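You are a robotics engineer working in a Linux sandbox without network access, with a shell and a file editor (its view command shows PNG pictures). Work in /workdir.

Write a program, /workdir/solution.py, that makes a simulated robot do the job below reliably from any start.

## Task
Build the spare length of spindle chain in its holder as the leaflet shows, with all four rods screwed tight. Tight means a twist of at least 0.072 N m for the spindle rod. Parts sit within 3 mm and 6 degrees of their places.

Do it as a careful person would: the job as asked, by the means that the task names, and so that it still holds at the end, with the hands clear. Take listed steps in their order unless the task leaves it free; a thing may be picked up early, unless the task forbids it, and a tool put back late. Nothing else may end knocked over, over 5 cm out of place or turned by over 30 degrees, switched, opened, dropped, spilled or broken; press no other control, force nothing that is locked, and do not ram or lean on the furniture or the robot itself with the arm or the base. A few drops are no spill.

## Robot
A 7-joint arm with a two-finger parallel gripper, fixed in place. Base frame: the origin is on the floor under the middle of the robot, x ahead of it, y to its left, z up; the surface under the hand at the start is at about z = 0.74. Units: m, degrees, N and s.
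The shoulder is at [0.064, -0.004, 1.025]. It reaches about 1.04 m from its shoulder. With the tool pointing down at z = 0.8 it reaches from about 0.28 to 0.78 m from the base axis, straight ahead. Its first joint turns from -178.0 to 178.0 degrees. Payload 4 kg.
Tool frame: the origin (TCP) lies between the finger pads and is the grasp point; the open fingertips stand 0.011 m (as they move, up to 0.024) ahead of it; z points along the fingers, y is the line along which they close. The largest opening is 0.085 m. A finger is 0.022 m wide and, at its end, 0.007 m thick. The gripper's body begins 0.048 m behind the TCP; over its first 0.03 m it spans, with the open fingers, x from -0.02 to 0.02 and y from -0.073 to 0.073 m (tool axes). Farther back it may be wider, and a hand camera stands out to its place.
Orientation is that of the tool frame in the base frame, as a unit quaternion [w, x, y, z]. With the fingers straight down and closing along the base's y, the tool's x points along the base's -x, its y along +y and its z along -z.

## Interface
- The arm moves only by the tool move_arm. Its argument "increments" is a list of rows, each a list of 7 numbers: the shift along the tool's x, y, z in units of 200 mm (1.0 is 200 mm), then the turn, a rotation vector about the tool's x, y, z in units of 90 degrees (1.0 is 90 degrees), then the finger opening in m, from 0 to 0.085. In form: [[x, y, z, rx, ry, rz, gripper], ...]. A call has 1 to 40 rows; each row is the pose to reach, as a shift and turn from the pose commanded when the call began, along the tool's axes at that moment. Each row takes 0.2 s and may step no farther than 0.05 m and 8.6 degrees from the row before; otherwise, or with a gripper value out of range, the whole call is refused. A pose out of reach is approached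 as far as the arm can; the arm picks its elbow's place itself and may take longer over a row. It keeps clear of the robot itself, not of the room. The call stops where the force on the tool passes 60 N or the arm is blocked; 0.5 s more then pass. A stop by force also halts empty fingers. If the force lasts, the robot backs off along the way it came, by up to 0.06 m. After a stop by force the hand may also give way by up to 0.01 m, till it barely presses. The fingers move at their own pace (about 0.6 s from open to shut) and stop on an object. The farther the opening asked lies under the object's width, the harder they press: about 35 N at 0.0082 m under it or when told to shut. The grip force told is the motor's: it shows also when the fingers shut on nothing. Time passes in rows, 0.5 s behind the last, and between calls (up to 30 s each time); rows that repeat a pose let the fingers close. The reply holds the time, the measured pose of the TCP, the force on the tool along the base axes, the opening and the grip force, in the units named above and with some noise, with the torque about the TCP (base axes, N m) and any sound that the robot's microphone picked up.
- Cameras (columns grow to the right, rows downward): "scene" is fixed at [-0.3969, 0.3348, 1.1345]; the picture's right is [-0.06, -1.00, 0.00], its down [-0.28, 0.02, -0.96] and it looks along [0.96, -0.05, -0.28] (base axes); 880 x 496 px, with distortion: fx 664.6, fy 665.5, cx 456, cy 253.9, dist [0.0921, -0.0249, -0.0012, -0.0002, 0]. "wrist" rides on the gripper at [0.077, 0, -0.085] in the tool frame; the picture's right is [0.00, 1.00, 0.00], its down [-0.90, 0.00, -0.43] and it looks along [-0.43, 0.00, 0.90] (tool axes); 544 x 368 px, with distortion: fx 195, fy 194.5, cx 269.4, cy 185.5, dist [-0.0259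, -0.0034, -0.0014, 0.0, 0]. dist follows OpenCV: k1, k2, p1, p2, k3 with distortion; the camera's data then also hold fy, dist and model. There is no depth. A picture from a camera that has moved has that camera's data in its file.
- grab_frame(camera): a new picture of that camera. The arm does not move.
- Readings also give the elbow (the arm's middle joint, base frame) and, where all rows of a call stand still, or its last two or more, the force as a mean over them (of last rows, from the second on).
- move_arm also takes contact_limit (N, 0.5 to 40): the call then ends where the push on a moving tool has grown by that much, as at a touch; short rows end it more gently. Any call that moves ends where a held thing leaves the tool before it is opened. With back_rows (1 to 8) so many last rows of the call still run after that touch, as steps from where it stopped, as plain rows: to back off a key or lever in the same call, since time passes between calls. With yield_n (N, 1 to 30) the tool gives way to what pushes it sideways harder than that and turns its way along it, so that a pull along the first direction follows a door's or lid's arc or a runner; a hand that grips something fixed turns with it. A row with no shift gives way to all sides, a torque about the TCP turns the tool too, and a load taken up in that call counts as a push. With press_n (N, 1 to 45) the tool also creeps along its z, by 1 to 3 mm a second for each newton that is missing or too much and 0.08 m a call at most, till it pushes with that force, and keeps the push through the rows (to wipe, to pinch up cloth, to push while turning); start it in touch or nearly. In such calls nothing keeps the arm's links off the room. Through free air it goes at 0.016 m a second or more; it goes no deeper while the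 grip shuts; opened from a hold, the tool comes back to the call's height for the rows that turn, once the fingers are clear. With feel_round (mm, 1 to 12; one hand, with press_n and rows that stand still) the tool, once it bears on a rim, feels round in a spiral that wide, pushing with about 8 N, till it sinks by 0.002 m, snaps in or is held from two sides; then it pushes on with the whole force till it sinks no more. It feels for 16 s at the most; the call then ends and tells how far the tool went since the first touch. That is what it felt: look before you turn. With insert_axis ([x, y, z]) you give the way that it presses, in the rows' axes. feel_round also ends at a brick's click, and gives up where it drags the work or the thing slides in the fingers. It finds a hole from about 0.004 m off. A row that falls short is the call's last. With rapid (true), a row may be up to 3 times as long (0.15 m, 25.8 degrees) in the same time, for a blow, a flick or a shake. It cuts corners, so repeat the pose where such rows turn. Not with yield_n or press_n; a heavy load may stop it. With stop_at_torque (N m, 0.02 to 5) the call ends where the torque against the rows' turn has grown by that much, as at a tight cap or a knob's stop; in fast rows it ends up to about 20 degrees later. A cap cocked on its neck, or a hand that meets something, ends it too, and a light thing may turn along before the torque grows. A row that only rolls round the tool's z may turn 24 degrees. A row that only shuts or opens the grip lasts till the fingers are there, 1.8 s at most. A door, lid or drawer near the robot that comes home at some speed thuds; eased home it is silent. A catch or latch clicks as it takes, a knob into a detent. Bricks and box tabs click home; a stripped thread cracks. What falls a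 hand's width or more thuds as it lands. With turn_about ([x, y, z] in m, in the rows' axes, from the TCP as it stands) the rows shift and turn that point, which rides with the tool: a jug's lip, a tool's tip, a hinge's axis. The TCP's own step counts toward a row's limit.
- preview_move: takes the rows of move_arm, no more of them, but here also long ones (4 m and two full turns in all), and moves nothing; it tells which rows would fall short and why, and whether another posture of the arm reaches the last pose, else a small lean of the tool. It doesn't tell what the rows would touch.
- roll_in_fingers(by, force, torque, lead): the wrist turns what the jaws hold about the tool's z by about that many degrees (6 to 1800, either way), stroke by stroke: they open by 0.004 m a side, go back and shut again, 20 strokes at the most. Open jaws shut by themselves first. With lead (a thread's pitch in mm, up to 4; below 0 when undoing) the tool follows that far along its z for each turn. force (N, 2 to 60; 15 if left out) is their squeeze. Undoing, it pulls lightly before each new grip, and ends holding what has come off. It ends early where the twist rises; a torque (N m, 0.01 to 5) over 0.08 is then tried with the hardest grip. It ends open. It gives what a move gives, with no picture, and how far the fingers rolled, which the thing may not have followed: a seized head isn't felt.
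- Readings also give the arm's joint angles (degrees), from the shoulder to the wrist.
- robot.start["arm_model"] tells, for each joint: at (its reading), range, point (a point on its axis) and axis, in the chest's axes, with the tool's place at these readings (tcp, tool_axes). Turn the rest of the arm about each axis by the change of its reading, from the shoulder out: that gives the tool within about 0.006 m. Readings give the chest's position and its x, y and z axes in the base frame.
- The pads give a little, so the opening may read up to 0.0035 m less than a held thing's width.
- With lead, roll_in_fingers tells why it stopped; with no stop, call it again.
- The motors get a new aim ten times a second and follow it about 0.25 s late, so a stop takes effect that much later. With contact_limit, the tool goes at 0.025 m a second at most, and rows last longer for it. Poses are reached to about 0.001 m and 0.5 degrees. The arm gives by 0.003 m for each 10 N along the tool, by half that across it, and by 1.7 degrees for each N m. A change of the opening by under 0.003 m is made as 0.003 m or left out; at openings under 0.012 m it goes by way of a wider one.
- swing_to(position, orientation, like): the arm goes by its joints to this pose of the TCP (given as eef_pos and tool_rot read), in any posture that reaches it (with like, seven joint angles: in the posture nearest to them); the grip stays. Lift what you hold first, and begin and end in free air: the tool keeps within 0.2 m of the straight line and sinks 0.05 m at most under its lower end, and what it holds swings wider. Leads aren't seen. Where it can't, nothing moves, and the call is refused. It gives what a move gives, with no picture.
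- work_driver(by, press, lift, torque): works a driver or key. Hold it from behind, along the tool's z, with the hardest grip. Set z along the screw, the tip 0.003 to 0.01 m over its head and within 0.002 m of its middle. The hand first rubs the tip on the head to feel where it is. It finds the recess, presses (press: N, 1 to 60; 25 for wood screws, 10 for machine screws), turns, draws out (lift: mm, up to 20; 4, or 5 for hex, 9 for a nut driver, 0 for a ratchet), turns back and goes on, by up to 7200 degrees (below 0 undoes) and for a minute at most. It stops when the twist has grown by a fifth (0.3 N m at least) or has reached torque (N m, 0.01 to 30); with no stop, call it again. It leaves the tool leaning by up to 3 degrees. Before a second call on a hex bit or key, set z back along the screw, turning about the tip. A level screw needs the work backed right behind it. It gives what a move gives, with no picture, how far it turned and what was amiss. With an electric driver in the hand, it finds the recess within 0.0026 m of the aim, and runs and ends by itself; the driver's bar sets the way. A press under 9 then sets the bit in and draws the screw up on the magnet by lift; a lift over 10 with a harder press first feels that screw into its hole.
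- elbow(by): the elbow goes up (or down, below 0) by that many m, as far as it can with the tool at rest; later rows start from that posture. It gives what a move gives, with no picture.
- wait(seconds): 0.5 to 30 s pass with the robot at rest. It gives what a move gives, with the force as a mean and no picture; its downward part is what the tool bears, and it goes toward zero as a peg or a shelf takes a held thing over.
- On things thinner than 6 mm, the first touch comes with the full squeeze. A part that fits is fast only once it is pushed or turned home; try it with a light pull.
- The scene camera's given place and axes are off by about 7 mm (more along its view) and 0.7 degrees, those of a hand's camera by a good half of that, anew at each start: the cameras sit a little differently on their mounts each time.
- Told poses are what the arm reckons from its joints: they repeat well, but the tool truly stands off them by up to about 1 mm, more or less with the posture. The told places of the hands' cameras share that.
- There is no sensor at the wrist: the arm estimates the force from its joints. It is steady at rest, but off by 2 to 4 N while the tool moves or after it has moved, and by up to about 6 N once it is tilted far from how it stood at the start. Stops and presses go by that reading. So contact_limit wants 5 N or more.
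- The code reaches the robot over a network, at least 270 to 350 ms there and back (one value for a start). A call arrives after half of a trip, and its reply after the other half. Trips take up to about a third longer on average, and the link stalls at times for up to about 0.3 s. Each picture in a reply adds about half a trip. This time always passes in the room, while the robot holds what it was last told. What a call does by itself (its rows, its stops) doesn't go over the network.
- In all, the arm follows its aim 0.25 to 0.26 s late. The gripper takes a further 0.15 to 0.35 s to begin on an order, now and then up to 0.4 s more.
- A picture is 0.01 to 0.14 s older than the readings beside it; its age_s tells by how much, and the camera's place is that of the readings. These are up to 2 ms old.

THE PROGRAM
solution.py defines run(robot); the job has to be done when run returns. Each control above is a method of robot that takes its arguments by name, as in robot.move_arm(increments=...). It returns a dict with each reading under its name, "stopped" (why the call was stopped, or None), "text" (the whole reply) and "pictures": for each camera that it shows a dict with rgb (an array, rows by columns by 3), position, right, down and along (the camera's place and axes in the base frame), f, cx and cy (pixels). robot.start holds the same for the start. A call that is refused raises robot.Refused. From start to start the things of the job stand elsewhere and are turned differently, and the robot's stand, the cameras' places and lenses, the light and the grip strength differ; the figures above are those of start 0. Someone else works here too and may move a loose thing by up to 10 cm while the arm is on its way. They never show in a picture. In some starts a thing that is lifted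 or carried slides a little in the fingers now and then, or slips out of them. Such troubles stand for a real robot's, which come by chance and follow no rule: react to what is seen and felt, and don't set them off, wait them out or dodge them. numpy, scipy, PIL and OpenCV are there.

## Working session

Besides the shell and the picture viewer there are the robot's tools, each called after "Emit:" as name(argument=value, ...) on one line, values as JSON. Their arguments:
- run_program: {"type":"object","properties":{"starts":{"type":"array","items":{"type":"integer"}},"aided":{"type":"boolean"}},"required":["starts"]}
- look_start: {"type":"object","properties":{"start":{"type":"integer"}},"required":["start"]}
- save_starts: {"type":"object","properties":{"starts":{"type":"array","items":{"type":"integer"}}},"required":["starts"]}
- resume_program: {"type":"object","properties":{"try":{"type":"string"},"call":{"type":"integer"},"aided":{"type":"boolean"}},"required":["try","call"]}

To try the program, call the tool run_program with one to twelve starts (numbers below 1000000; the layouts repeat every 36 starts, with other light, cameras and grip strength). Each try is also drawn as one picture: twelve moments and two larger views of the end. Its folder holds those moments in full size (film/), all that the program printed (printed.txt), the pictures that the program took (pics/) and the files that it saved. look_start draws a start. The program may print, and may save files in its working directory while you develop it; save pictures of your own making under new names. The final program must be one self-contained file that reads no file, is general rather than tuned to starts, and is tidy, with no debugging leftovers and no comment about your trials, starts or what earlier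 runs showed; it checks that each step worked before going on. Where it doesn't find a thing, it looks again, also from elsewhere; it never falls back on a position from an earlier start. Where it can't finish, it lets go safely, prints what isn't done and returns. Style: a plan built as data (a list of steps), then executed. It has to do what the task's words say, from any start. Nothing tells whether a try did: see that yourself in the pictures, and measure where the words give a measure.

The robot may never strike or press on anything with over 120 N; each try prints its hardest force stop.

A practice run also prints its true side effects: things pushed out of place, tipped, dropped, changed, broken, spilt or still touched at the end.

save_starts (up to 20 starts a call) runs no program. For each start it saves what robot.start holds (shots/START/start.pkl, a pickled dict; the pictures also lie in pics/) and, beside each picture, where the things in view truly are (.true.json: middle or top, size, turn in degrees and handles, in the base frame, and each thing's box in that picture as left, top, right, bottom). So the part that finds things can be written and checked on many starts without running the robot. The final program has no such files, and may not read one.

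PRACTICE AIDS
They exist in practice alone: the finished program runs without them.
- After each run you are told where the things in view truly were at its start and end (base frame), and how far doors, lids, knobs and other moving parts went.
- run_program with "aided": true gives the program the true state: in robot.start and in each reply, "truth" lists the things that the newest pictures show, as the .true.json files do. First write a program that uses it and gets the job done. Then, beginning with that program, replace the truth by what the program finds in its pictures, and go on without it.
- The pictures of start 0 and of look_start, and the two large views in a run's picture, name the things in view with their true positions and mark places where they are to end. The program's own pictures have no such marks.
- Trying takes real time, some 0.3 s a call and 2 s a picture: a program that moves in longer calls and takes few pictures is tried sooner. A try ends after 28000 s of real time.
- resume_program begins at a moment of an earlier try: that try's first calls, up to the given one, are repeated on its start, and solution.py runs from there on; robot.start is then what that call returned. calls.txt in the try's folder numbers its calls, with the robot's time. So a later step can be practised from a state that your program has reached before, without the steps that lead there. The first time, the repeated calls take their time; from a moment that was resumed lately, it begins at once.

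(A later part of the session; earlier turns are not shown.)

```bash
cd /workdir; cat > tools_layout.py <<'E'
import json,pickle,numpy as np,cv2
PARTS=('inner link','pin link','steel bush','outer plate','spindle collar','spindle rod')
img=np.full((900,1100,3),255,np.uint8)
col={'inner link':(0,0,255),'pin link':(0,160,0),'steel bush':(255,0,0),'outer plate':(0,0,0),'spindle collar':(200,0,200),'spindle rod':(0,150,255)}
seen={}
for i in range(36):
    th={}
    for c in ('scene','wrist'):
        for t in json.load(open(f'shots/{i}/pics/000_{c}.true.json'))['things']:
            if 'centre' in t: th[(t['name'],tuple(t['centre']))]=t
            else: print('   ',t)
    oth=[t for t in th.values() if t['name'] not in PARTS]
    th=[t for t in th.values() if t['name'] in PARTS]
    s=pickle.load(open(f'shots/{i}/start.pkl','rb'))
    rods=[t for t in th if t['name']=='spindle rod']
    rc=np.mean([t['centre'] for t in rods],0)
    a=np.radians(rods[0]['yaw']); u=np.array([np.cos(a),np.sin(a)]); v=np.array([u[1],-u[0]])
    loc=lambda p:np.array([(np.array(p[:2])-rc[:2])@u,(np.array(p[:2])-rc[:2])@v])
    print(i,len(th),'rack',rc[:2].round(3),rods[0]['yaw'],'rmin %.2f rmax %.2f'%(min(np.hypot(*t['centre'][:2]) for t in th),max(np.hypot(*t['centre'][:2]) for t in th)),'eef',loc(s['eef_pos']).round(2),'base',loc([0,0]).round(2),min(t['foot_top_z'][0] for t in th),max(t['tilt'] for t in th),[ (loc(t['centre']).round(3).tolist(),round((t['yaw']-rods[0]['yaw']+90)%180-90)) for t in th if t['name']=='outer plate'])
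    for t in oth:
        if t['name'] not in seen: print('     ',t,loc(t['centre'])); seen[t['name']]=1
    for t in th:
        p=loc(t['centre']); q=(int(800-p[0]*1200),int(300-p[1]*1200))
        cv2.circle(img,q,5,col[t['name']],-1); cv2.putText(img,str(i),(q[0]+5,q[1]),0,.35,col[t['name']])
for x in np.arange(-.2,.7,.1): cv2.putText(img,'%.1f'%x,(int(800-x*1200),890),0,.5,(0,0,0))
for y in np.arange(-.4,.3,.1): cv2.putText(img,'%.1f'%y,(0,int(300-y*1200)),0,.5,(0,0,0))
cv2.imwrite('pics/layout.png',img)
E
python3 tools_layout.py
```

```text
0 15 rack [0.672 0.184] 135.0 rmin 0.38 rmax 0.74 eef [ 0.33 -0.15] base [ 0.35 -0.61] 0.74 0 [([0.378, -0.02], 6), ([0.375, 0.013], 0)]
1 15 rack [0.672 0.184] 135.0 rmin 0.34 rmax 0.74 eef [ 0.28 -0.19] base [ 0.35 -0.61] 0.74 0 [([0.375, -0.018], -1), ([0.375, 0.013], 0)]
2 15 rack [ 0.555 -0.245] 90.0 rmin 0.32 rmax 0.73 eef [-0.06 -0.21] base [ 0.24 -0.56] 0.74 0 [([0.375, -0.033], 0), ([0.375, 0.013], 0)]
      {'name': 'sample cover', 'centre': [0.535, -0.45, 0.755], 'size': [0.072, 0.025, 0.031], 'yaw': 0.0, 'tilt': 0, 'foot_top_z': [0.74, 0.771], 'box': [196, 202, 214, 234]} [-0.205 -0.02 ]
3 15 rack [0.707 0.219] 135.0 rmin 0.49 rmax 0.78 eef [ 0.04 -0.31] base [ 0.35 -0.65] 0.74 0 [([0.375, -0.033], 0), ([0.378, 0.01], 1)]
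4 15 rack [0.505 0.055] 90.0 rmin 0.30 rmax 0.69 eef [ 0.2  -0.02] base [-0.06 -0.5 ] 0.74 0 [([0.375, -0.033], 0), ([0.374, 0.003], 5)]
      {'name': 'leaflet', 'centre': [0.745, 0.314, 0.873], 'size': [0.42, 0.193, 0.265], 'yaw': -83.0, 'tilt': 0, 'foot_top_z': [0.74, 1.005], 'box': [191, 196, 426, 360]} [0.259 0.24 ]
5 15 rack [0.601 0.255] 135.0 rmin 0.39 rmax 0.68 eef [ 0.17 -0.18] base [ 0.24 -0.61] 0.74 0 [([0.374, -0.025], -2), ([0.375, 0.013], 0)]
6 15 rack [0.778 0.219] 135.0 rmin 0.47 rmax 0.85 eef [ 0.39 -0.26] base [ 0.4 -0.7] 0.74 0 [([0.375, -0.033], 0), ([0.375, 0.013], 0)]
7 15 rack [0.636 0.29 ] 135.0 rmin 0.40 rmax 0.73 eef [ 0.27 -0.2 ] base [ 0.24 -0.65] 0.74 0 [([0.375, -0.028], 1), ([0.375, 0.008], 5)]
8 15 rack [ 0.148 -0.636] 45.0 rmin 0.31 rmax 0.69 eef [ 0.38 -0.11] base [ 0.35 -0.55] 0.74 0 [([0.375, -0.033], 0), ([0.375, 0.014], 0)]
9 15 rack [0.636 0.29 ] 135.0 rmin 0.46 rmax 0.82 eef [ 0.02 -0.25] base [ 0.24 -0.65] 0.74 0 [([0.372, -0.031], -5), ([0.373, 0.012], -3)]
10 15 rack [0.672 0.184] 135.0 rmin 0.39 rmax 0.74 eef [ 0.28 -0.15] base [ 0.35 -0.61] 0.74 0 [([0.378, -0.02], 2), ([0.375, 0.013], 0)]
11 15 rack [0.636 0.219] 135.0 rmin 0.35 rmax 0.79 eef [ 0.55 -0.22] base [ 0.29 -0.6 ] 0.74 0 [([0.375, -0.033], 0), ([0.371, 0.009], 2)]
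      {'name': 'good cover', 'centre': [0.071, 0.82, 0.863], 'size': [0.072, 0.025, 0.031], 'yaw': -72.0, 'tilt': 0, 'foot_top_z': [0.848, 0.879], 'box': [507, 123, 567, 159]} [0.82448651 0.02545584]
12 15 rack [0.566 0.29 ] 135.0 rmin 0.42 rmax 0.79 eef [-0.1  -0.25] base [ 0.2  -0.61] 0.74 0 [([0.377, -0.021], 0), ([0.375, 0.013], 0)]
      {'name': 'brown mailer left inner wall', 'centre': [0.671, -0.013, 0.741], 'handles': [[0.656, 0.002, 0.741]], 'moves': 'turns', 'axis': [0.71, 0.71, 0.0], 'pivot': [0.691, -0.033, 0.741], 'now': 0.0, 'shut_open': [90.0, 0.0], 'box': [225, 200, 271, 239]} [-0.28849957 -0.14000714]
13 15 rack [0.707 0.219] 135.0 rmin 0.49 rmax 0.78 eef [ 0.07 -0.29] base [ 0.35 -0.65] 0.74 0 [([0.373, -0.029], 0), ([0.375, 0.004], -5)]
14 15 rack [0.636 0.361] 135.0 rmin 0.45 rmax 0.80 eef [ 0.41 -0.26] base [ 0.19 -0.7 ] 0.74 0 [([0.378, -0.03], 1), ([0.375, 0.013], 0)]
15 15 rack [0.601 0.255] 135.0 rmin 0.44 rmax 0.68 eef [ 0.34 -0.12] base [ 0.24 -0.61] 0.74 0 [([0.372, -0.024], -3), ([0.375, 0.013], 0)]
16 15 rack [0.742 0.255] 135.0 rmin 0.50 rmax 0.89 eef [ 0.54 -0.3 ] base [ 0.34 -0.7 ] 0.74 0 [([0.374, -0.021], 2), ([0.375, 0.013], 0)]
17 15 rack [0.742 0.255] 135.0 rmin 0.44 rmax 0.82 eef [ 0.27 -0.25] base [ 0.34 -0.7 ] 0.74 0 [([0.375, -0.018], -5), ([0.375, 0.013], 0)]
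18 15 rack [0.672 0.325] 135.0 rmin 0.49 rmax 0.85 eef [ 0.06 -0.28] base [ 0.25 -0.7 ] 0.74 0 [([0.375, -0.033], 0), ([0.374, 0.004], 4)]
19 15 rack [0.742 0.255] 135.0 rmin 0.46 rmax 0.85 eef [ 0.36 -0.25] base [ 0.34 -0.7 ] 0.74 0 [([0.374, -0.033], 0), ([0.375, 0.013], 0)]
20 15 rack [0.566 0.29 ] 135.0 rmin 0.40 rmax 0.69 eef [ 0.3  -0.16] base [ 0.2  -0.61] 0.74 0 [([0.373, -0.018], 6), ([0.375, 0.013], 0)]
21 15 rack [ 0.555 -0.295] 90.0 rmin 0.34 rmax 0.67 eef [ 0.32 -0.01] base [ 0.29 -0.56] 0.74 0 [([0.375, -0.033], 0), ([0.375, 0.013], 0)]
22 15 rack [0.742 0.184] 135.0 rmin 0.43 rmax 0.80 eef [ 0.52 -0.19] base [ 0.39 -0.65] 0.74 0 [([0.375, -0.033], 0), ([0.375, 0.013], 0)]
23 15 rack [0.742 0.255] 135.0 rmin 0.47 rmax 0.82 eef [ 0.09 -0.32] base [ 0.34 -0.7 ] 0.74 0 [([0.374, -0.033], 0), ([0.375, 0.006], 3)]
24 15 rack [0.636 0.29 ] 135.0 rmin 0.38 rmax 0.73 eef [ 0.39 -0.22] base [ 0.24 -0.65] 0.74 0 [([0.375, -0.03], -5), ([0.375, 0.013], 0)]
25 15 rack [0.636 0.29 ] 135.0 rmin 0.40 rmax 0.73 eef [ 0.22 -0.21] base [ 0.24 -0.65] 0.74 0 [([0.375, -0.033], 0), ([0.376, 0.011], -2)]
26 15 rack [0.672 0.255] 135.0 rmin 0.44 rmax 0.77 eef [ 0.14 -0.13] base [ 0.3  -0.66] 0.74 0 [([0.373, -0.025], 4), ([0.375, 0.013], 0)]
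27 15 rack [0.742 0.255] 135.0 rmin 0.45 rmax 0.82 eef [ 0.54 -0.29] base [ 0.34 -0.7 ] 0.74 0 [([0.38, -0.029], 1), ([0.375, 0.013], 0)]
28 15 rack [0.672 0.255] 135.0 rmin 0.45 rmax 0.85 eef [ 0.61 -0.32] base [ 0.3  -0.66] 0.74 0 [([0.375, -0.034], 0), ([0.374, 0.0], 5)]
29 15 rack [0.672 0.184] 135.0 rmin 0.36 rmax 0.77 eef [ 0.19 -0.08] base [ 0.35 -0.61] 0.74 0 [([0.373, -0.026], 4), ([0.375, 0.013], 0)]
30 15 rack [0.742 0.255] 135.0 rmin 0.47 rmax 0.82 eef [ 0.01 -0.26] base [ 0.34 -0.7 ] 0.74 0 [([0.374, -0.033], 0), ([0.374, 0.0], 0)]
31 15 rack [0.636 0.219] 135.0 rmin 0.38 rmax 0.71 eef [-0.04 -0.29] base [ 0.29 -0.6 ] 0.74 0 [([0.375, -0.033], 0), ([0.373, 0.005], 3)]
32 15 rack [0.672 0.184] 135.0 rmin 0.39 rmax 0.85 eef [ 0.04 -0.17] base [ 0.35 -0.61] 0.74 0 [([0.375, -0.033], 0), ([0.375, 0.013], 0)]
33 15 rack [0.742 0.184] 135.0 rmin 0.40 rmax 0.80 eef [ 0.01 -0.27] base [ 0.39 -0.65] 0.74 0 [([0.375, -0.033], 0), ([0.375, 0.013], 0)]
34 15 rack [0.601 0.325] 135.0 rmin 0.47 rmax 0.75 eef [ 0.04 -0.22] base [ 0.2  -0.65] 0.74 0 [([0.375, -0.033], 0), ([0.375, 0.004], 6)]
35 15 rack [0.672 0.255] 135.0 rmin 0.37 rmax 0.75 eef [ 0.28 -0.19] base [ 0.3  -0.66] 0.74 0 [([0.375, -0.034], 0), ([0.375, 0.013], 0)]
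```

View /workdir/pics/layout.png

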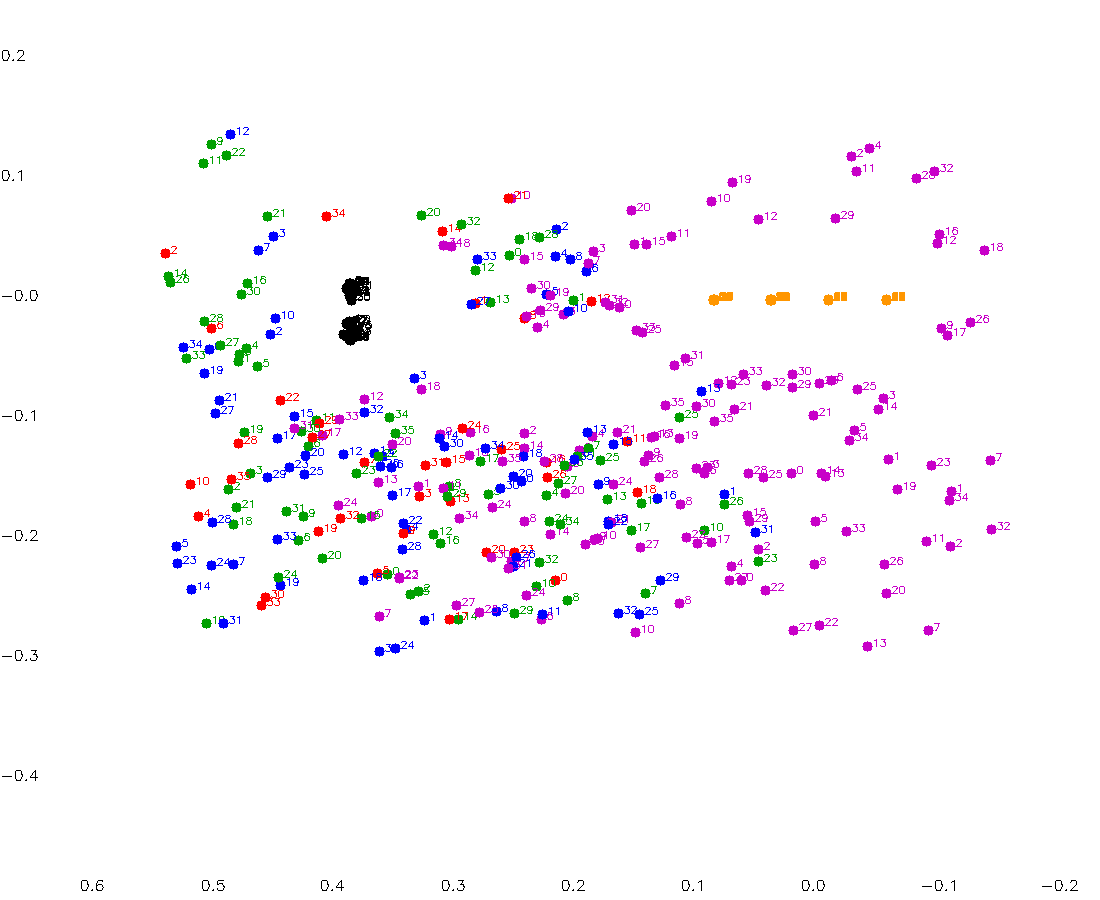

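```bash
cd /workdir; mkdir -p dev; cat > dev/base.py <<'E'
import pickle, time
import numpy as np
from scipy.spatial.transform import Rotation as Rot
def quat_mat(q): return Rot.from_quat([q[1],q[2],q[3],q[0]]).as_matrix()
def down(yaw,tilt=0.):
    "tool x points along azimuth yaw (deg); tilt about tool y"
    c,s=np.cos(np.radians(yaw)),np.sin(np.radians(yaw))
    R=np.array([[c,s,0],[s,-c,0],[0,0,-1.]])
    return R@Rot.from_euler('y',tilt,degrees=True).as_matrix()
class Arm:
    def __init__(s,robot):
        s.r=robot; s.last=robot.start; s.grip=float(min(.085,robot.start['opening'])); s.shots=[]
        s.sync()
    def sync(s):
        s.p=np.array(s.last['eef_pos']); s.R=quat_mat(s.last['tool_rot'])
    def go(s,p,R=None,grip=None,step=.045,hold=0,**kw):
        R=s.R if R is None else R
        if grip is not None: s.grip=grip
        d=s.R.T@(np.array(p)-s.p); w=Rot.from_matrix(s.R.T@R).as_rotvec()
        n=int(max(1,np.ceil(np.linalg.norm(d)/step),np.ceil(np.degrees(np.linalg.norm(w))/8.4)))
        rows=[[*(d*k/n/.2),*(w*k/n/(np.pi/2)),s.grip] for k in list(range(1,n+1))+[n]*hold]
        s.last=s.r.move_arm(increments=[[float(x) for x in r] for r in rows],**kw)
        s.p=np.array(p,float); s.R=R
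        e=np.array(s.last['eef_pos'])-s.p; er=np.degrees(Rot.from_matrix(R.T@quat_mat(s.last['tool_rot'])).as_rotvec())
        print('go',np.round(p,4),'err',(e*1000).round(1),er.round(2),'F',s.last['ft_force'],'T',s.last['torque'],'op',s.last['opening'],s.last['finger_force'],s.last['stopped'],'t',s.last['time_s'],list(s.last.get('pictures',{})))
        if s.last['stopped']: s.sync()
        return s.last
    def snap(s,cam='wrist'):
        r=s.r.grab_frame(camera=cam); s.shots.append(r); return r
    def save(s): pickle.dump(s.shots,open('shots.pkl','wb'))
E
cat dev/base.py > solution.py; cat >> solution.py <<'E'
def run(robot):
    a=Arm(robot)
    T=robot.start['truth']; print(type(T)); 
    print([m for m in dir(robot) if not m.startswith('_')])
    H=np.array([0.672,0.184])+.22*np.array([-.7071,.7071])-.06*np.array([.7071,.7071])
    r=a.go([*H,.95],down(225)); print(r['text']); print([k for k in r])
    r=a.snap(); print(r['text']); print([k for k in r])
    for z in (.85,.80):
        a.go([*H,z],down(225)); a.snap()
    a.go([*H,.80],down(135)); a.snap()
    a.go([*H,.80],down(180)); a.snap()
    def over(xy,z,yaws):
        a.go([*a.p[:2],.86]); a.go([*xy,.86],down(yaws[0]))
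        for y in yaws: a.go([*xy,z],down(y)); a.snap()
    over((.363,.163),.775,(161,251))
    over((.401,.241),.775,(225,))
    over((.292,.309),.78,(225,))
    over((.267,.265),.785,(236,146))
    over((.40,.447),.785,(225,135))
    a.go([.40,.40,.95],down(225))
    a.go([.50,.40,.93],down(225,-25)); a.snap()
    a.go([.55,.36,.95],down(225,-25)); a.snap()
    a.go([.66,.18,.93],down(225)); a.snap()
    a.go([.62,.13,.90],down(225,-15)); a.snap()
    a.snap('scene')
    print(robot.preview_move(increments=[[-1.,0,0,0,0,0,.08]])['text'])
    a.save()
E
```

```text
(no output)
```

Emit:
run_program(starts=[0], aided=true)

```text
start 0: the program ran to its end; ended at 64 s after 47 calls; force stops 0; side effects: none; picture: runs/003_start0/film.png
truly, at the start (base frame, m): inner link middle [0.363, 0.163, 0.748], turned -109.0 degrees; pin link middle [0.527, 0.381, 0.755], turned -20.0 degrees; steel bush middle [0.401, 0.241, 0.748], turned 59.0 degrees; outer plate middle [0.391, 0.437, 0.754], turned -39.0 degrees; pin link middle [0.267, 0.265, 0.755], turned 146.0 degrees; steel bush middle [0.295, 0.503, 0.748], turned 70.0 degrees; outer plate middle [0.416, 0.458, 0.754], turned -45.0 degrees; spindle collar middle [0.292, 0.309, 0.751], turned 141.0 degrees; spindle collar middle [0.565, 0.087, 0.751], turned 139.0 degrees; spindle collar middle [0.472, 0.053, 0.751], turned 48.0 degrees; spindle collar middle [0.561, 0.286, 0.751], turned -3.0 degrees; spindle rod middle [0.621, 0.235, 0.811], turned 135.0 degrees; spindle rod middle [0.655, 0.201, 0.811], turned 135.0 degrees; spindle rod middle [0.689, 0.167, 0.811], turned 135.0 degrees; spindle rod middle [0.723, 0.133, 0.811], turned 135.0 degrees
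truly, at the end (base frame, m): inner link middle [0.363, 0.163, 0.748], turned -109.0 degrees; pin link middle [0.527, 0.381, 0.755], turned -20.0 degrees; steel bush middle [0.401, 0.241, 0.748], turned 59.0 degrees; outer plate middle [0.391, 0.437, 0.754], turned -39.0 degrees; pin link middle [0.267, 0.265, 0.755], turned 146.0 degrees; steel bush middle [0.295, 0.503, 0.748], turned 70.0 degrees; outer plate middle [0.416, 0.458, 0.754], turned -45.0 degrees; spindle collar middle [0.292, 0.309, 0.751], turned 141.0 degrees; spindle collar middle [0.565, 0.087, 0.751], turned 139.0 degrees; spindle collar middle [0.472, 0.053, 0.751], turned 48.0 degrees; spindle collar middle [0.561, 0.286, 0.751], turned -3.0 degrees; spindle rod middle [0.621, 0.235, 0.811], turned 135.0 degrees; spindle rod middle [0.655, 0.201, 0.811], turned 135.0 degrees; spindle rod middle [0.689, 0.167, 0.811], turned 135.0 degrees; spindle rod middle [0.723, 0.133, 0.811], turned 135.0 degrees; sample cover middle [0.803, 0.025, 0.755], turned 45.0 degrees
86 ] err [ 0.4  0.6 -0.6] [0.02 0.26 0.23] F [1.5, 0.7, -0.3] T [0.02, 0.14, 0.02] op 0.0851 0.1 None t 25.3 []
go [0.401 0.241 0.775] err [-0.6  0.7 -0.3] [0.11 0.04 0.08] F [1.4, 0.3, 1.9] T [0.07, 0.17, 0.01] op 0.0851 0.0 None t 26.6 []
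go [0.401 0.241 0.86 ] err [-0.3  0.1  0.1] [ 0.15 -0.06  0.18] F [0.4, 1.3, 0.6] T [-0.19, 0.13, -0.06] op 0.0851 0.0 None t 28.6 []
go [0.292 0.309 0.86 ] err [ 0.1 -0.2  0.5] [ 0.34 -0.23  0.18] F [1.3, -0.3, 0.4] T [0.19, 0.19, -0.1] op 0.0851 0.0 None t 30.1 []
go [0.292 0.309 0.78 ] err [0.  0.3 0.3] [ 0.15 -0.06  0.08] F [0.4, 0.2, 0.1] T [0.04, -0.02, -0.02] op 0.0851 0.1 None t 31.5 []
go [0.292 0.309 0.86 ] err [0.3 0.4 0.7] [ 0.24 -0.27  0.23] F [0.8, -0.5, 0.9] T [0.17, 0.24, -0.18] op 0.0851 0.1 None t 33.5 []
go [0.267 0.265 0.86 ] err [ 0.  -0.1  0.2] [ 0.26 -0.25 -0.21] F [0.8, -0.4, -0.2] T [0.1, 0.26, -0.02] op 0.0851 0.1 None t 34.7 []
go [0.267 0.265 0.785] err [-0.6  0.4 -0.5] [ 0.2   0.11 -0.05] F [0.3, -0.8, 1.1] T [0.21, 0.08, 0.11] op 0.0851 0.1 None t 36.1 []
go [0.267 0.265 0.785] err [ 0.4 -0.1 -0.2] [0.   0.   0.08] F [-0.1, -0.4, 1.1] T [0.19, -0.06, 0.04] op 0.0851 0.1 None t 39.8 []
go [0.267 0.265 0.86 ] err [ 0.3 -0.6  0.6] [-0.25 -0.04 -0.17] F [0.9, 1.3, 1.8] T [-0.12, 0.09, 0.0] op 0.0851 0.1 None t 41.7 []
go [0.4   0.447 0.86 ] err [-0.5  0.4 -1. ] [-0.04  0.11 -0.18] F [0.2, 1.3, 0.1] T [-0.07, 0.05, -0.1] op 0.0851 0.1 None t 44.6 []
go [0.4   0.447 0.785] err [-0.1  0.8  0.1] [ 0.04 -0.11 -0.03] F [0.7, 0.2, 1.0] T [0.1, 0.26, -0.08] op 0.0851 0.1 None t 46.0 []
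go [0.4   0.447 0.785] err [0.4 0.4 0.6] [-0.11  0.04  0.18] F [0.7, 0.8, 2.2] T [-0.07, 0.17, -0.06] op 0.0851 0.1 None t 49.9 []
go [0.4  0.4  0.95] err [-0.3 -0.2  0. ] [ 0.11  0.04 -0.13] F [1.1, 0.4, 0.3] T [0.06, 0.18, -0.09] op 0.0851 0.1 None t 53.5 []
go [0.5  0.4  0.93] err [0.2 0.8 0.5] [ 0.04  0.14 -0.05] F [1.7, 0.2, 1.1] T [0.1, 0.22, 0.13] op 0.0851 0.1 None t 55.1 []
go [0.55 0.36 0.95] err [0.1 0.1 0.1] [-0.08  0.21  0.13] F [1.5, -0.5, 0.4] T [-0.11, 0.21, 0.05] op 0.0851 0.1 None t 57.0 []
go [0.66 0.18 0.93] err [-1.6  2.4 -0.7] [-0.34 -0.39  0.33] F [-0.1, 1.0, 0.7] T [0.06, 0.09, 0.06] op 0.0851 0.2 None t 60.6 []
go [0.62 0.13 0.9 ] err [-2.3  2.7 -0.4] [ 0.34 -0.43  0.36] F [2.2, -0.2, 0.6] T [-0.13, 0.22, 0.05] op 0.0851 0.2 None t 62.6 []
would fall short: row 1 (row 1: joint 7 at its end (1 is at the shoulder); short by 0.059 m and 0.0 degrees; another posture of the arm reaches the last pose)
```

```bash
cd /workdir; ls runs/003_start0 runs/003_start0/pics; head -50 runs/003_start0/printed.txt; head -8 runs/003_start0/calls.txt
cat > dev/view.py <<'E'
import sys,pickle,cv2,numpy as np
def sheet(ims,cols,path):
    h=max(i.shape[0] for i in ims); w=max(i.shape[1] for i in ims)
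    rows=(len(ims)+cols-1)//cols
    S=np.zeros((rows*h,cols*w,3),np.uint8)
    for k,i in enumerate(ims): S[k//cols*h:k//cols*h+i.shape[0],k%cols*w:k%cols*w+i.shape[1]]=i
    cv2.imwrite(path,S[...,::-1])
def crop(im,cx,cy,w,h,z):
    M=np.array([[z,0,-(cx-w/2)*z],[0,z,-(cy-h/2)*z]],float)
    return cv2.warpAffine(im,M,(int(w*z),int(h*z)),flags=cv2.INTER_CUBIC)
E
python3 -c "
import sys; sys.path.insert(0,'dev')
from view import *
S=pickle.load(open('runs/003_start0/shots.pkl','rb'))
I=[s['pictures']['wrist']['rgb'] for s in S[:-1]]
sheet([crop(i,272,150,300,240,2.6) for i in I[1:5]],2,'pics/a.png')
sheet([crop(i,272,200,110,110,4) for i in I[5:13]],4,'pics/b.png')
sheet([crop(i,272,184,544,368,1.5) for i in I[13:17]],2,'pics/c.png')
"
```

```text
runs/003_start0:
calls.txt
film
film.png
pics
printed.txt
shots.pkl
solution.py

runs/003_start0/pics:
000_scene.json
000_scene.png
000_wrist.json
000_wrist.png
002_wrist.json
002_wrist.png
004_wrist.json
004_wrist.png
007_wrist.json
007_wrist.png
009_wrist.json
009_wrist.png
012_wrist.json
012_wrist.png
017_wrist.json
017_wrist.png
019_wrist.json
019_wrist.png
024_wrist.json
024_wrist.png
029_wrist.json
029_wrist.png
034_wrist.json
034_wrist.png
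036_wrist.json
036_wrist.png
041_wrist.json
041_wrist.png
044_wrist.json
044_wrist.png
048_wrist.json
048_wrist.png
050_wrist.json
050_wrist.png
053_wrist.json
053_wrist.png
055_wrist.json
055_wrist.png
056_scene.json
056_scene.png
<class 'list'>
['Refused', 'start']
go [0.474  0.2971 0.95  ] err [0.2 0.4 0.3] [-0.02 -0.26 -0.13] F [0.9, 1.0, 1.1] T [-0.1, 0.13, -0.07] op 0.0851 0.1 None t 2.0 []
time_s: 2.0
eef_pos: [0.4742, 0.2975, 0.9503]
tool_rot: [0.002, -0.384, 0.924, 0.001]
ft_force: [0.9, 1.0, 1.1]
torque: [-0.1, 0.13, -0.07]
opening: 0.0851
finger_force: 0.1
joint angles: [18.2, 34.9, -29.6, 80.9, 17.7, 68.6, 175.3]
elbow: [0.288, 0.0689, 1.3719]
joints allow a turn about the tool's z of: [360.0, -30.0]
chest position: [0.0001, -0.0, 1.0248]
chest axes: [[1.0, 0.0, 0.0], [0.0, 1.0, 0.0], [0.0, 0.0, 1.0]]
['stopped', 'text', 'time_s', 'eef_pos', 'tool_rot', 'ft_force', 'torque', 'opening', 'finger_force', 'joint angles', 'elbow', "joints allow a turn about the tool's z of", 'chest position', 'chest axes', 'truth', 'pictures']
taken
['stopped', 'text', 'taken', 'truth', 'pictures']
go [0.474  0.2971 0.85  ] err [ 0.3  0.6 -0.6] [ 0.04 -0.11  0.08] F [0.8, 1.6, 0.6] T [-0.2, 0.09, 0.0] op 0.0851 0.1 None t 4.1 []
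go [0.474  0.2971 0.8   ] err [ 0.2  0.5 -0.6] [ 0.04 -0.11  0.08] F [1.3, 0.4, 0.7] T [-0.03, 0.21, -0.05] op 0.0851 0.1 None t 6.1 []
go [0.474  0.2971 0.8   ] err [-0.1  0.1  0.3] [ 0.11 -0.04  0.03] F [-0.2, 0.4, -0.2] T [0.0, 0.03, 0.04] op 0.0851 0.1 None t 9.8 []
go [0.474  0.2971 0.8   ] err [0.7 0.4 0. ] [-0.   -0.11 -0.  ] F [0.2, 0.7, 1.0] T [-0.1, -0.07, 0.12] op 0.0851 0.0 None t 12.6 []
go [0.474  0.2971 0.86  ] err [-0.2  0.6  0.4] [-0.11 -0.11  0.11] F [0.5, 1.8, 0.9] T [-0.2, 0.07, -0.19] op 0.0851 0.0 None t 14.8 []
go [0.363 0.163 0.86 ] err [-0.2 -0.5 -0.1] [0. 0. 0.] F [1.4, 1.2, 1.1] T [-0.25, 0.01, 0.11] op 0.0851 0.0 None t 16.6 []
go [0.363 0.163 0.775] err [ 0.   0.3 -0.5] [ 0.15  0.21 -0.11] F [1.2, -0.1, 0.0] T [-0.02, 0.15, -0.02] op 0.0851 0.0 None t 17.9 []
go [0.363 0.163 0.775] err [ 0.5  0.4 -0.3] [-0.03 -0.16 -0.04] F [2.1, -0.6, 1.6] T [0.18, 0.27, 0.03] op 0.0851 0.1 None t 21.6 []
go [0.363 0.163 0.86 ] err [ 0.2 -0.5  0.2] [ 0.07 -0.09  0.22] F [1.0, 0.9, 0.3] T [-0.16, 0.28, -0.1] op 0.0851 0.1 None t 23.6 []
go [0.401 0.241 0.86 ] err [ 0.4  0.6 -0.6] [0.02 0.26 0.23] F [1.5, 0.7, -0.3] T [0.02, 0.14, 0.02] op 0.0851 0.1 None t 25.3 []
go [0.401 0.241 0.775] err [-0.6  0.7 -0.3] [0.11 0.04 0.08] F [1.4, 0.3, 1.9] T [0.07, 0.17, 0.01] op 0.0851 0.0 None t 26.6 []
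go [0.401 0.241 0.86 ] err [-0.3  0.1  0.1] [ 0.15 -0.06  0.18] F [0.4, 1.3, 0.6] T [-0.19, 0.13, -0.06] op 0.0851 0.0 None t 28.6 []
go [0.292 0.309 0.86 ] err [ 0.1 -0.2  0.5] [ 0.34 -0.23  0.18] F [1.3, -0.3, 0.4] T [0.19, 0.19, -0.1] op 0.0851 0.0 None t 30.1 []
go [0.292 0.309 0.78 ] err [0.  0.3 0.3] [ 0.15 -0.06  0.08] F [0.4, 0.2, 0.1] T [0.04, -0.02, -0.02] op 0.0851 0.1 None t 31.5 []
go [0.292 0.309 0.86 ] err [0.3 0.4 0.7] [ 0.24 -0.27  0.23] F [0.8, -0.5, 0.9] T [0.17, 0.24, -0.18] op 0.0851 0.1 None t 33.5 []
go [0.267 0.265 0.86 ] err [ 0.  -0.1  0.2] [ 0.26 -0.25 -0.21] F [0.8, -0.4, -0.2] T [0.1, 0.26, -0.02] op 0.0851 0.1 None t 34.7 []
go [0.267 0.265 0.785] err [-0.6  0.4 -0.5] [ 0.2   0.11 -0.05] F [0.3, -0.8, 1.1] T [0.21, 0.08, 0.11] op 0.0851 0.1 None t 36.1 []
go [0.267 0.265 0.785] err [ 0.4 -0.1 -0.2] [0.   0.   0.08] F [-0.1, -0.4, 1.1] T [0.19, -0.06, 0.04] op 0.0851 0.1 None t 39.8 []
go [0.267 0.265 0.86 ] err [ 0.3 -0.6  0.6] [-0.25 -0.04 -0.17] F [0.9, 1.3, 1.8] T [-0.12, 0.09, 0.0] op 0.0851 0.1 None t 41.7 []
go [0.4   0.447 0.86 ] err [-0.5  0.4 -1. ] [-0.04  0.11 -0.18] F [0.2, 1.3, 0.1] T [-0.07, 0.05, -0.1] op 0.0851 0.1 None t 44.6 []
go [0.4   0.447 0.785] err [-0.1  0.8  0.1] [ 0.04 -0.11 -0.03] F [0.7, 0.2, 1.0] T [0.1, 0.26, -0.08] op 0.0851 0.1 None t 46.0 []
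go [0.4   0.447 0.785] err [0.4 0.4 0.6] [-0.11  0.04  0.18] F [0.7, 0.8, 2.2] T [-0.07, 0.17, -0.06] op 0.0851 0.1 None t 49.9 []
go [0.4  0.4  0.95] err [-0.3 -0.2  0. ] [ 0.11  0.04 -0.13] F [1.1, 0.4, 0.3] T [0.06, 0.18, -0.09] op 0.0851 0.1 None t 53.5 []
go [0.5  0.4  0.93] err [0.2 0.8 0.5] [ 0.04  0.14 -0.05] F [1.7, 0.2, 1.1] T [0.1, 0.22, 0.13] op 0.0851 0.1 None t 55.1 []
go [0.55 0.36 0.95] err [0.1 0.1 0.1] [-0.08  0.21  0.13] F [1.5, -0.5, 0.4] T [-0.11, 0.21, 0.05] op 0.0851 0.1 None t 57.0 []
go [0.66 0.18 0.93] err [-1.6  2.4 -0.7] [-0.34 -0.39  0.33] F [-0.1, 1.0, 0.7] T [0.06, 0.09, 0.06] op 0.0851 0.2 None t 60.6 []
go [0.62 0.13 0.9 ] err [-2.3  2.7 -0.4] [ 0.34 -0.43  0.36] F [2.2, -0.2, 0.6] T [-0.13, 0.22, 0.05] op 0.0851 0.2 None t 62.6 []
would fall short: row 1 (row 1: joint 7 at its end (1 is at the shoulder); short by 0.059 m and 0.0 degrees; another posture of the arm reaches the last pose)
1 2.0 s move_arm
2 2.4 s grab_frame
3 4.1 s move_arm
4 4.6 s grab_frame
5 6.1 s move_arm
6 6.5 s grab_frame
7 9.8 s move_arm
8 10.2 s grab_frame
```

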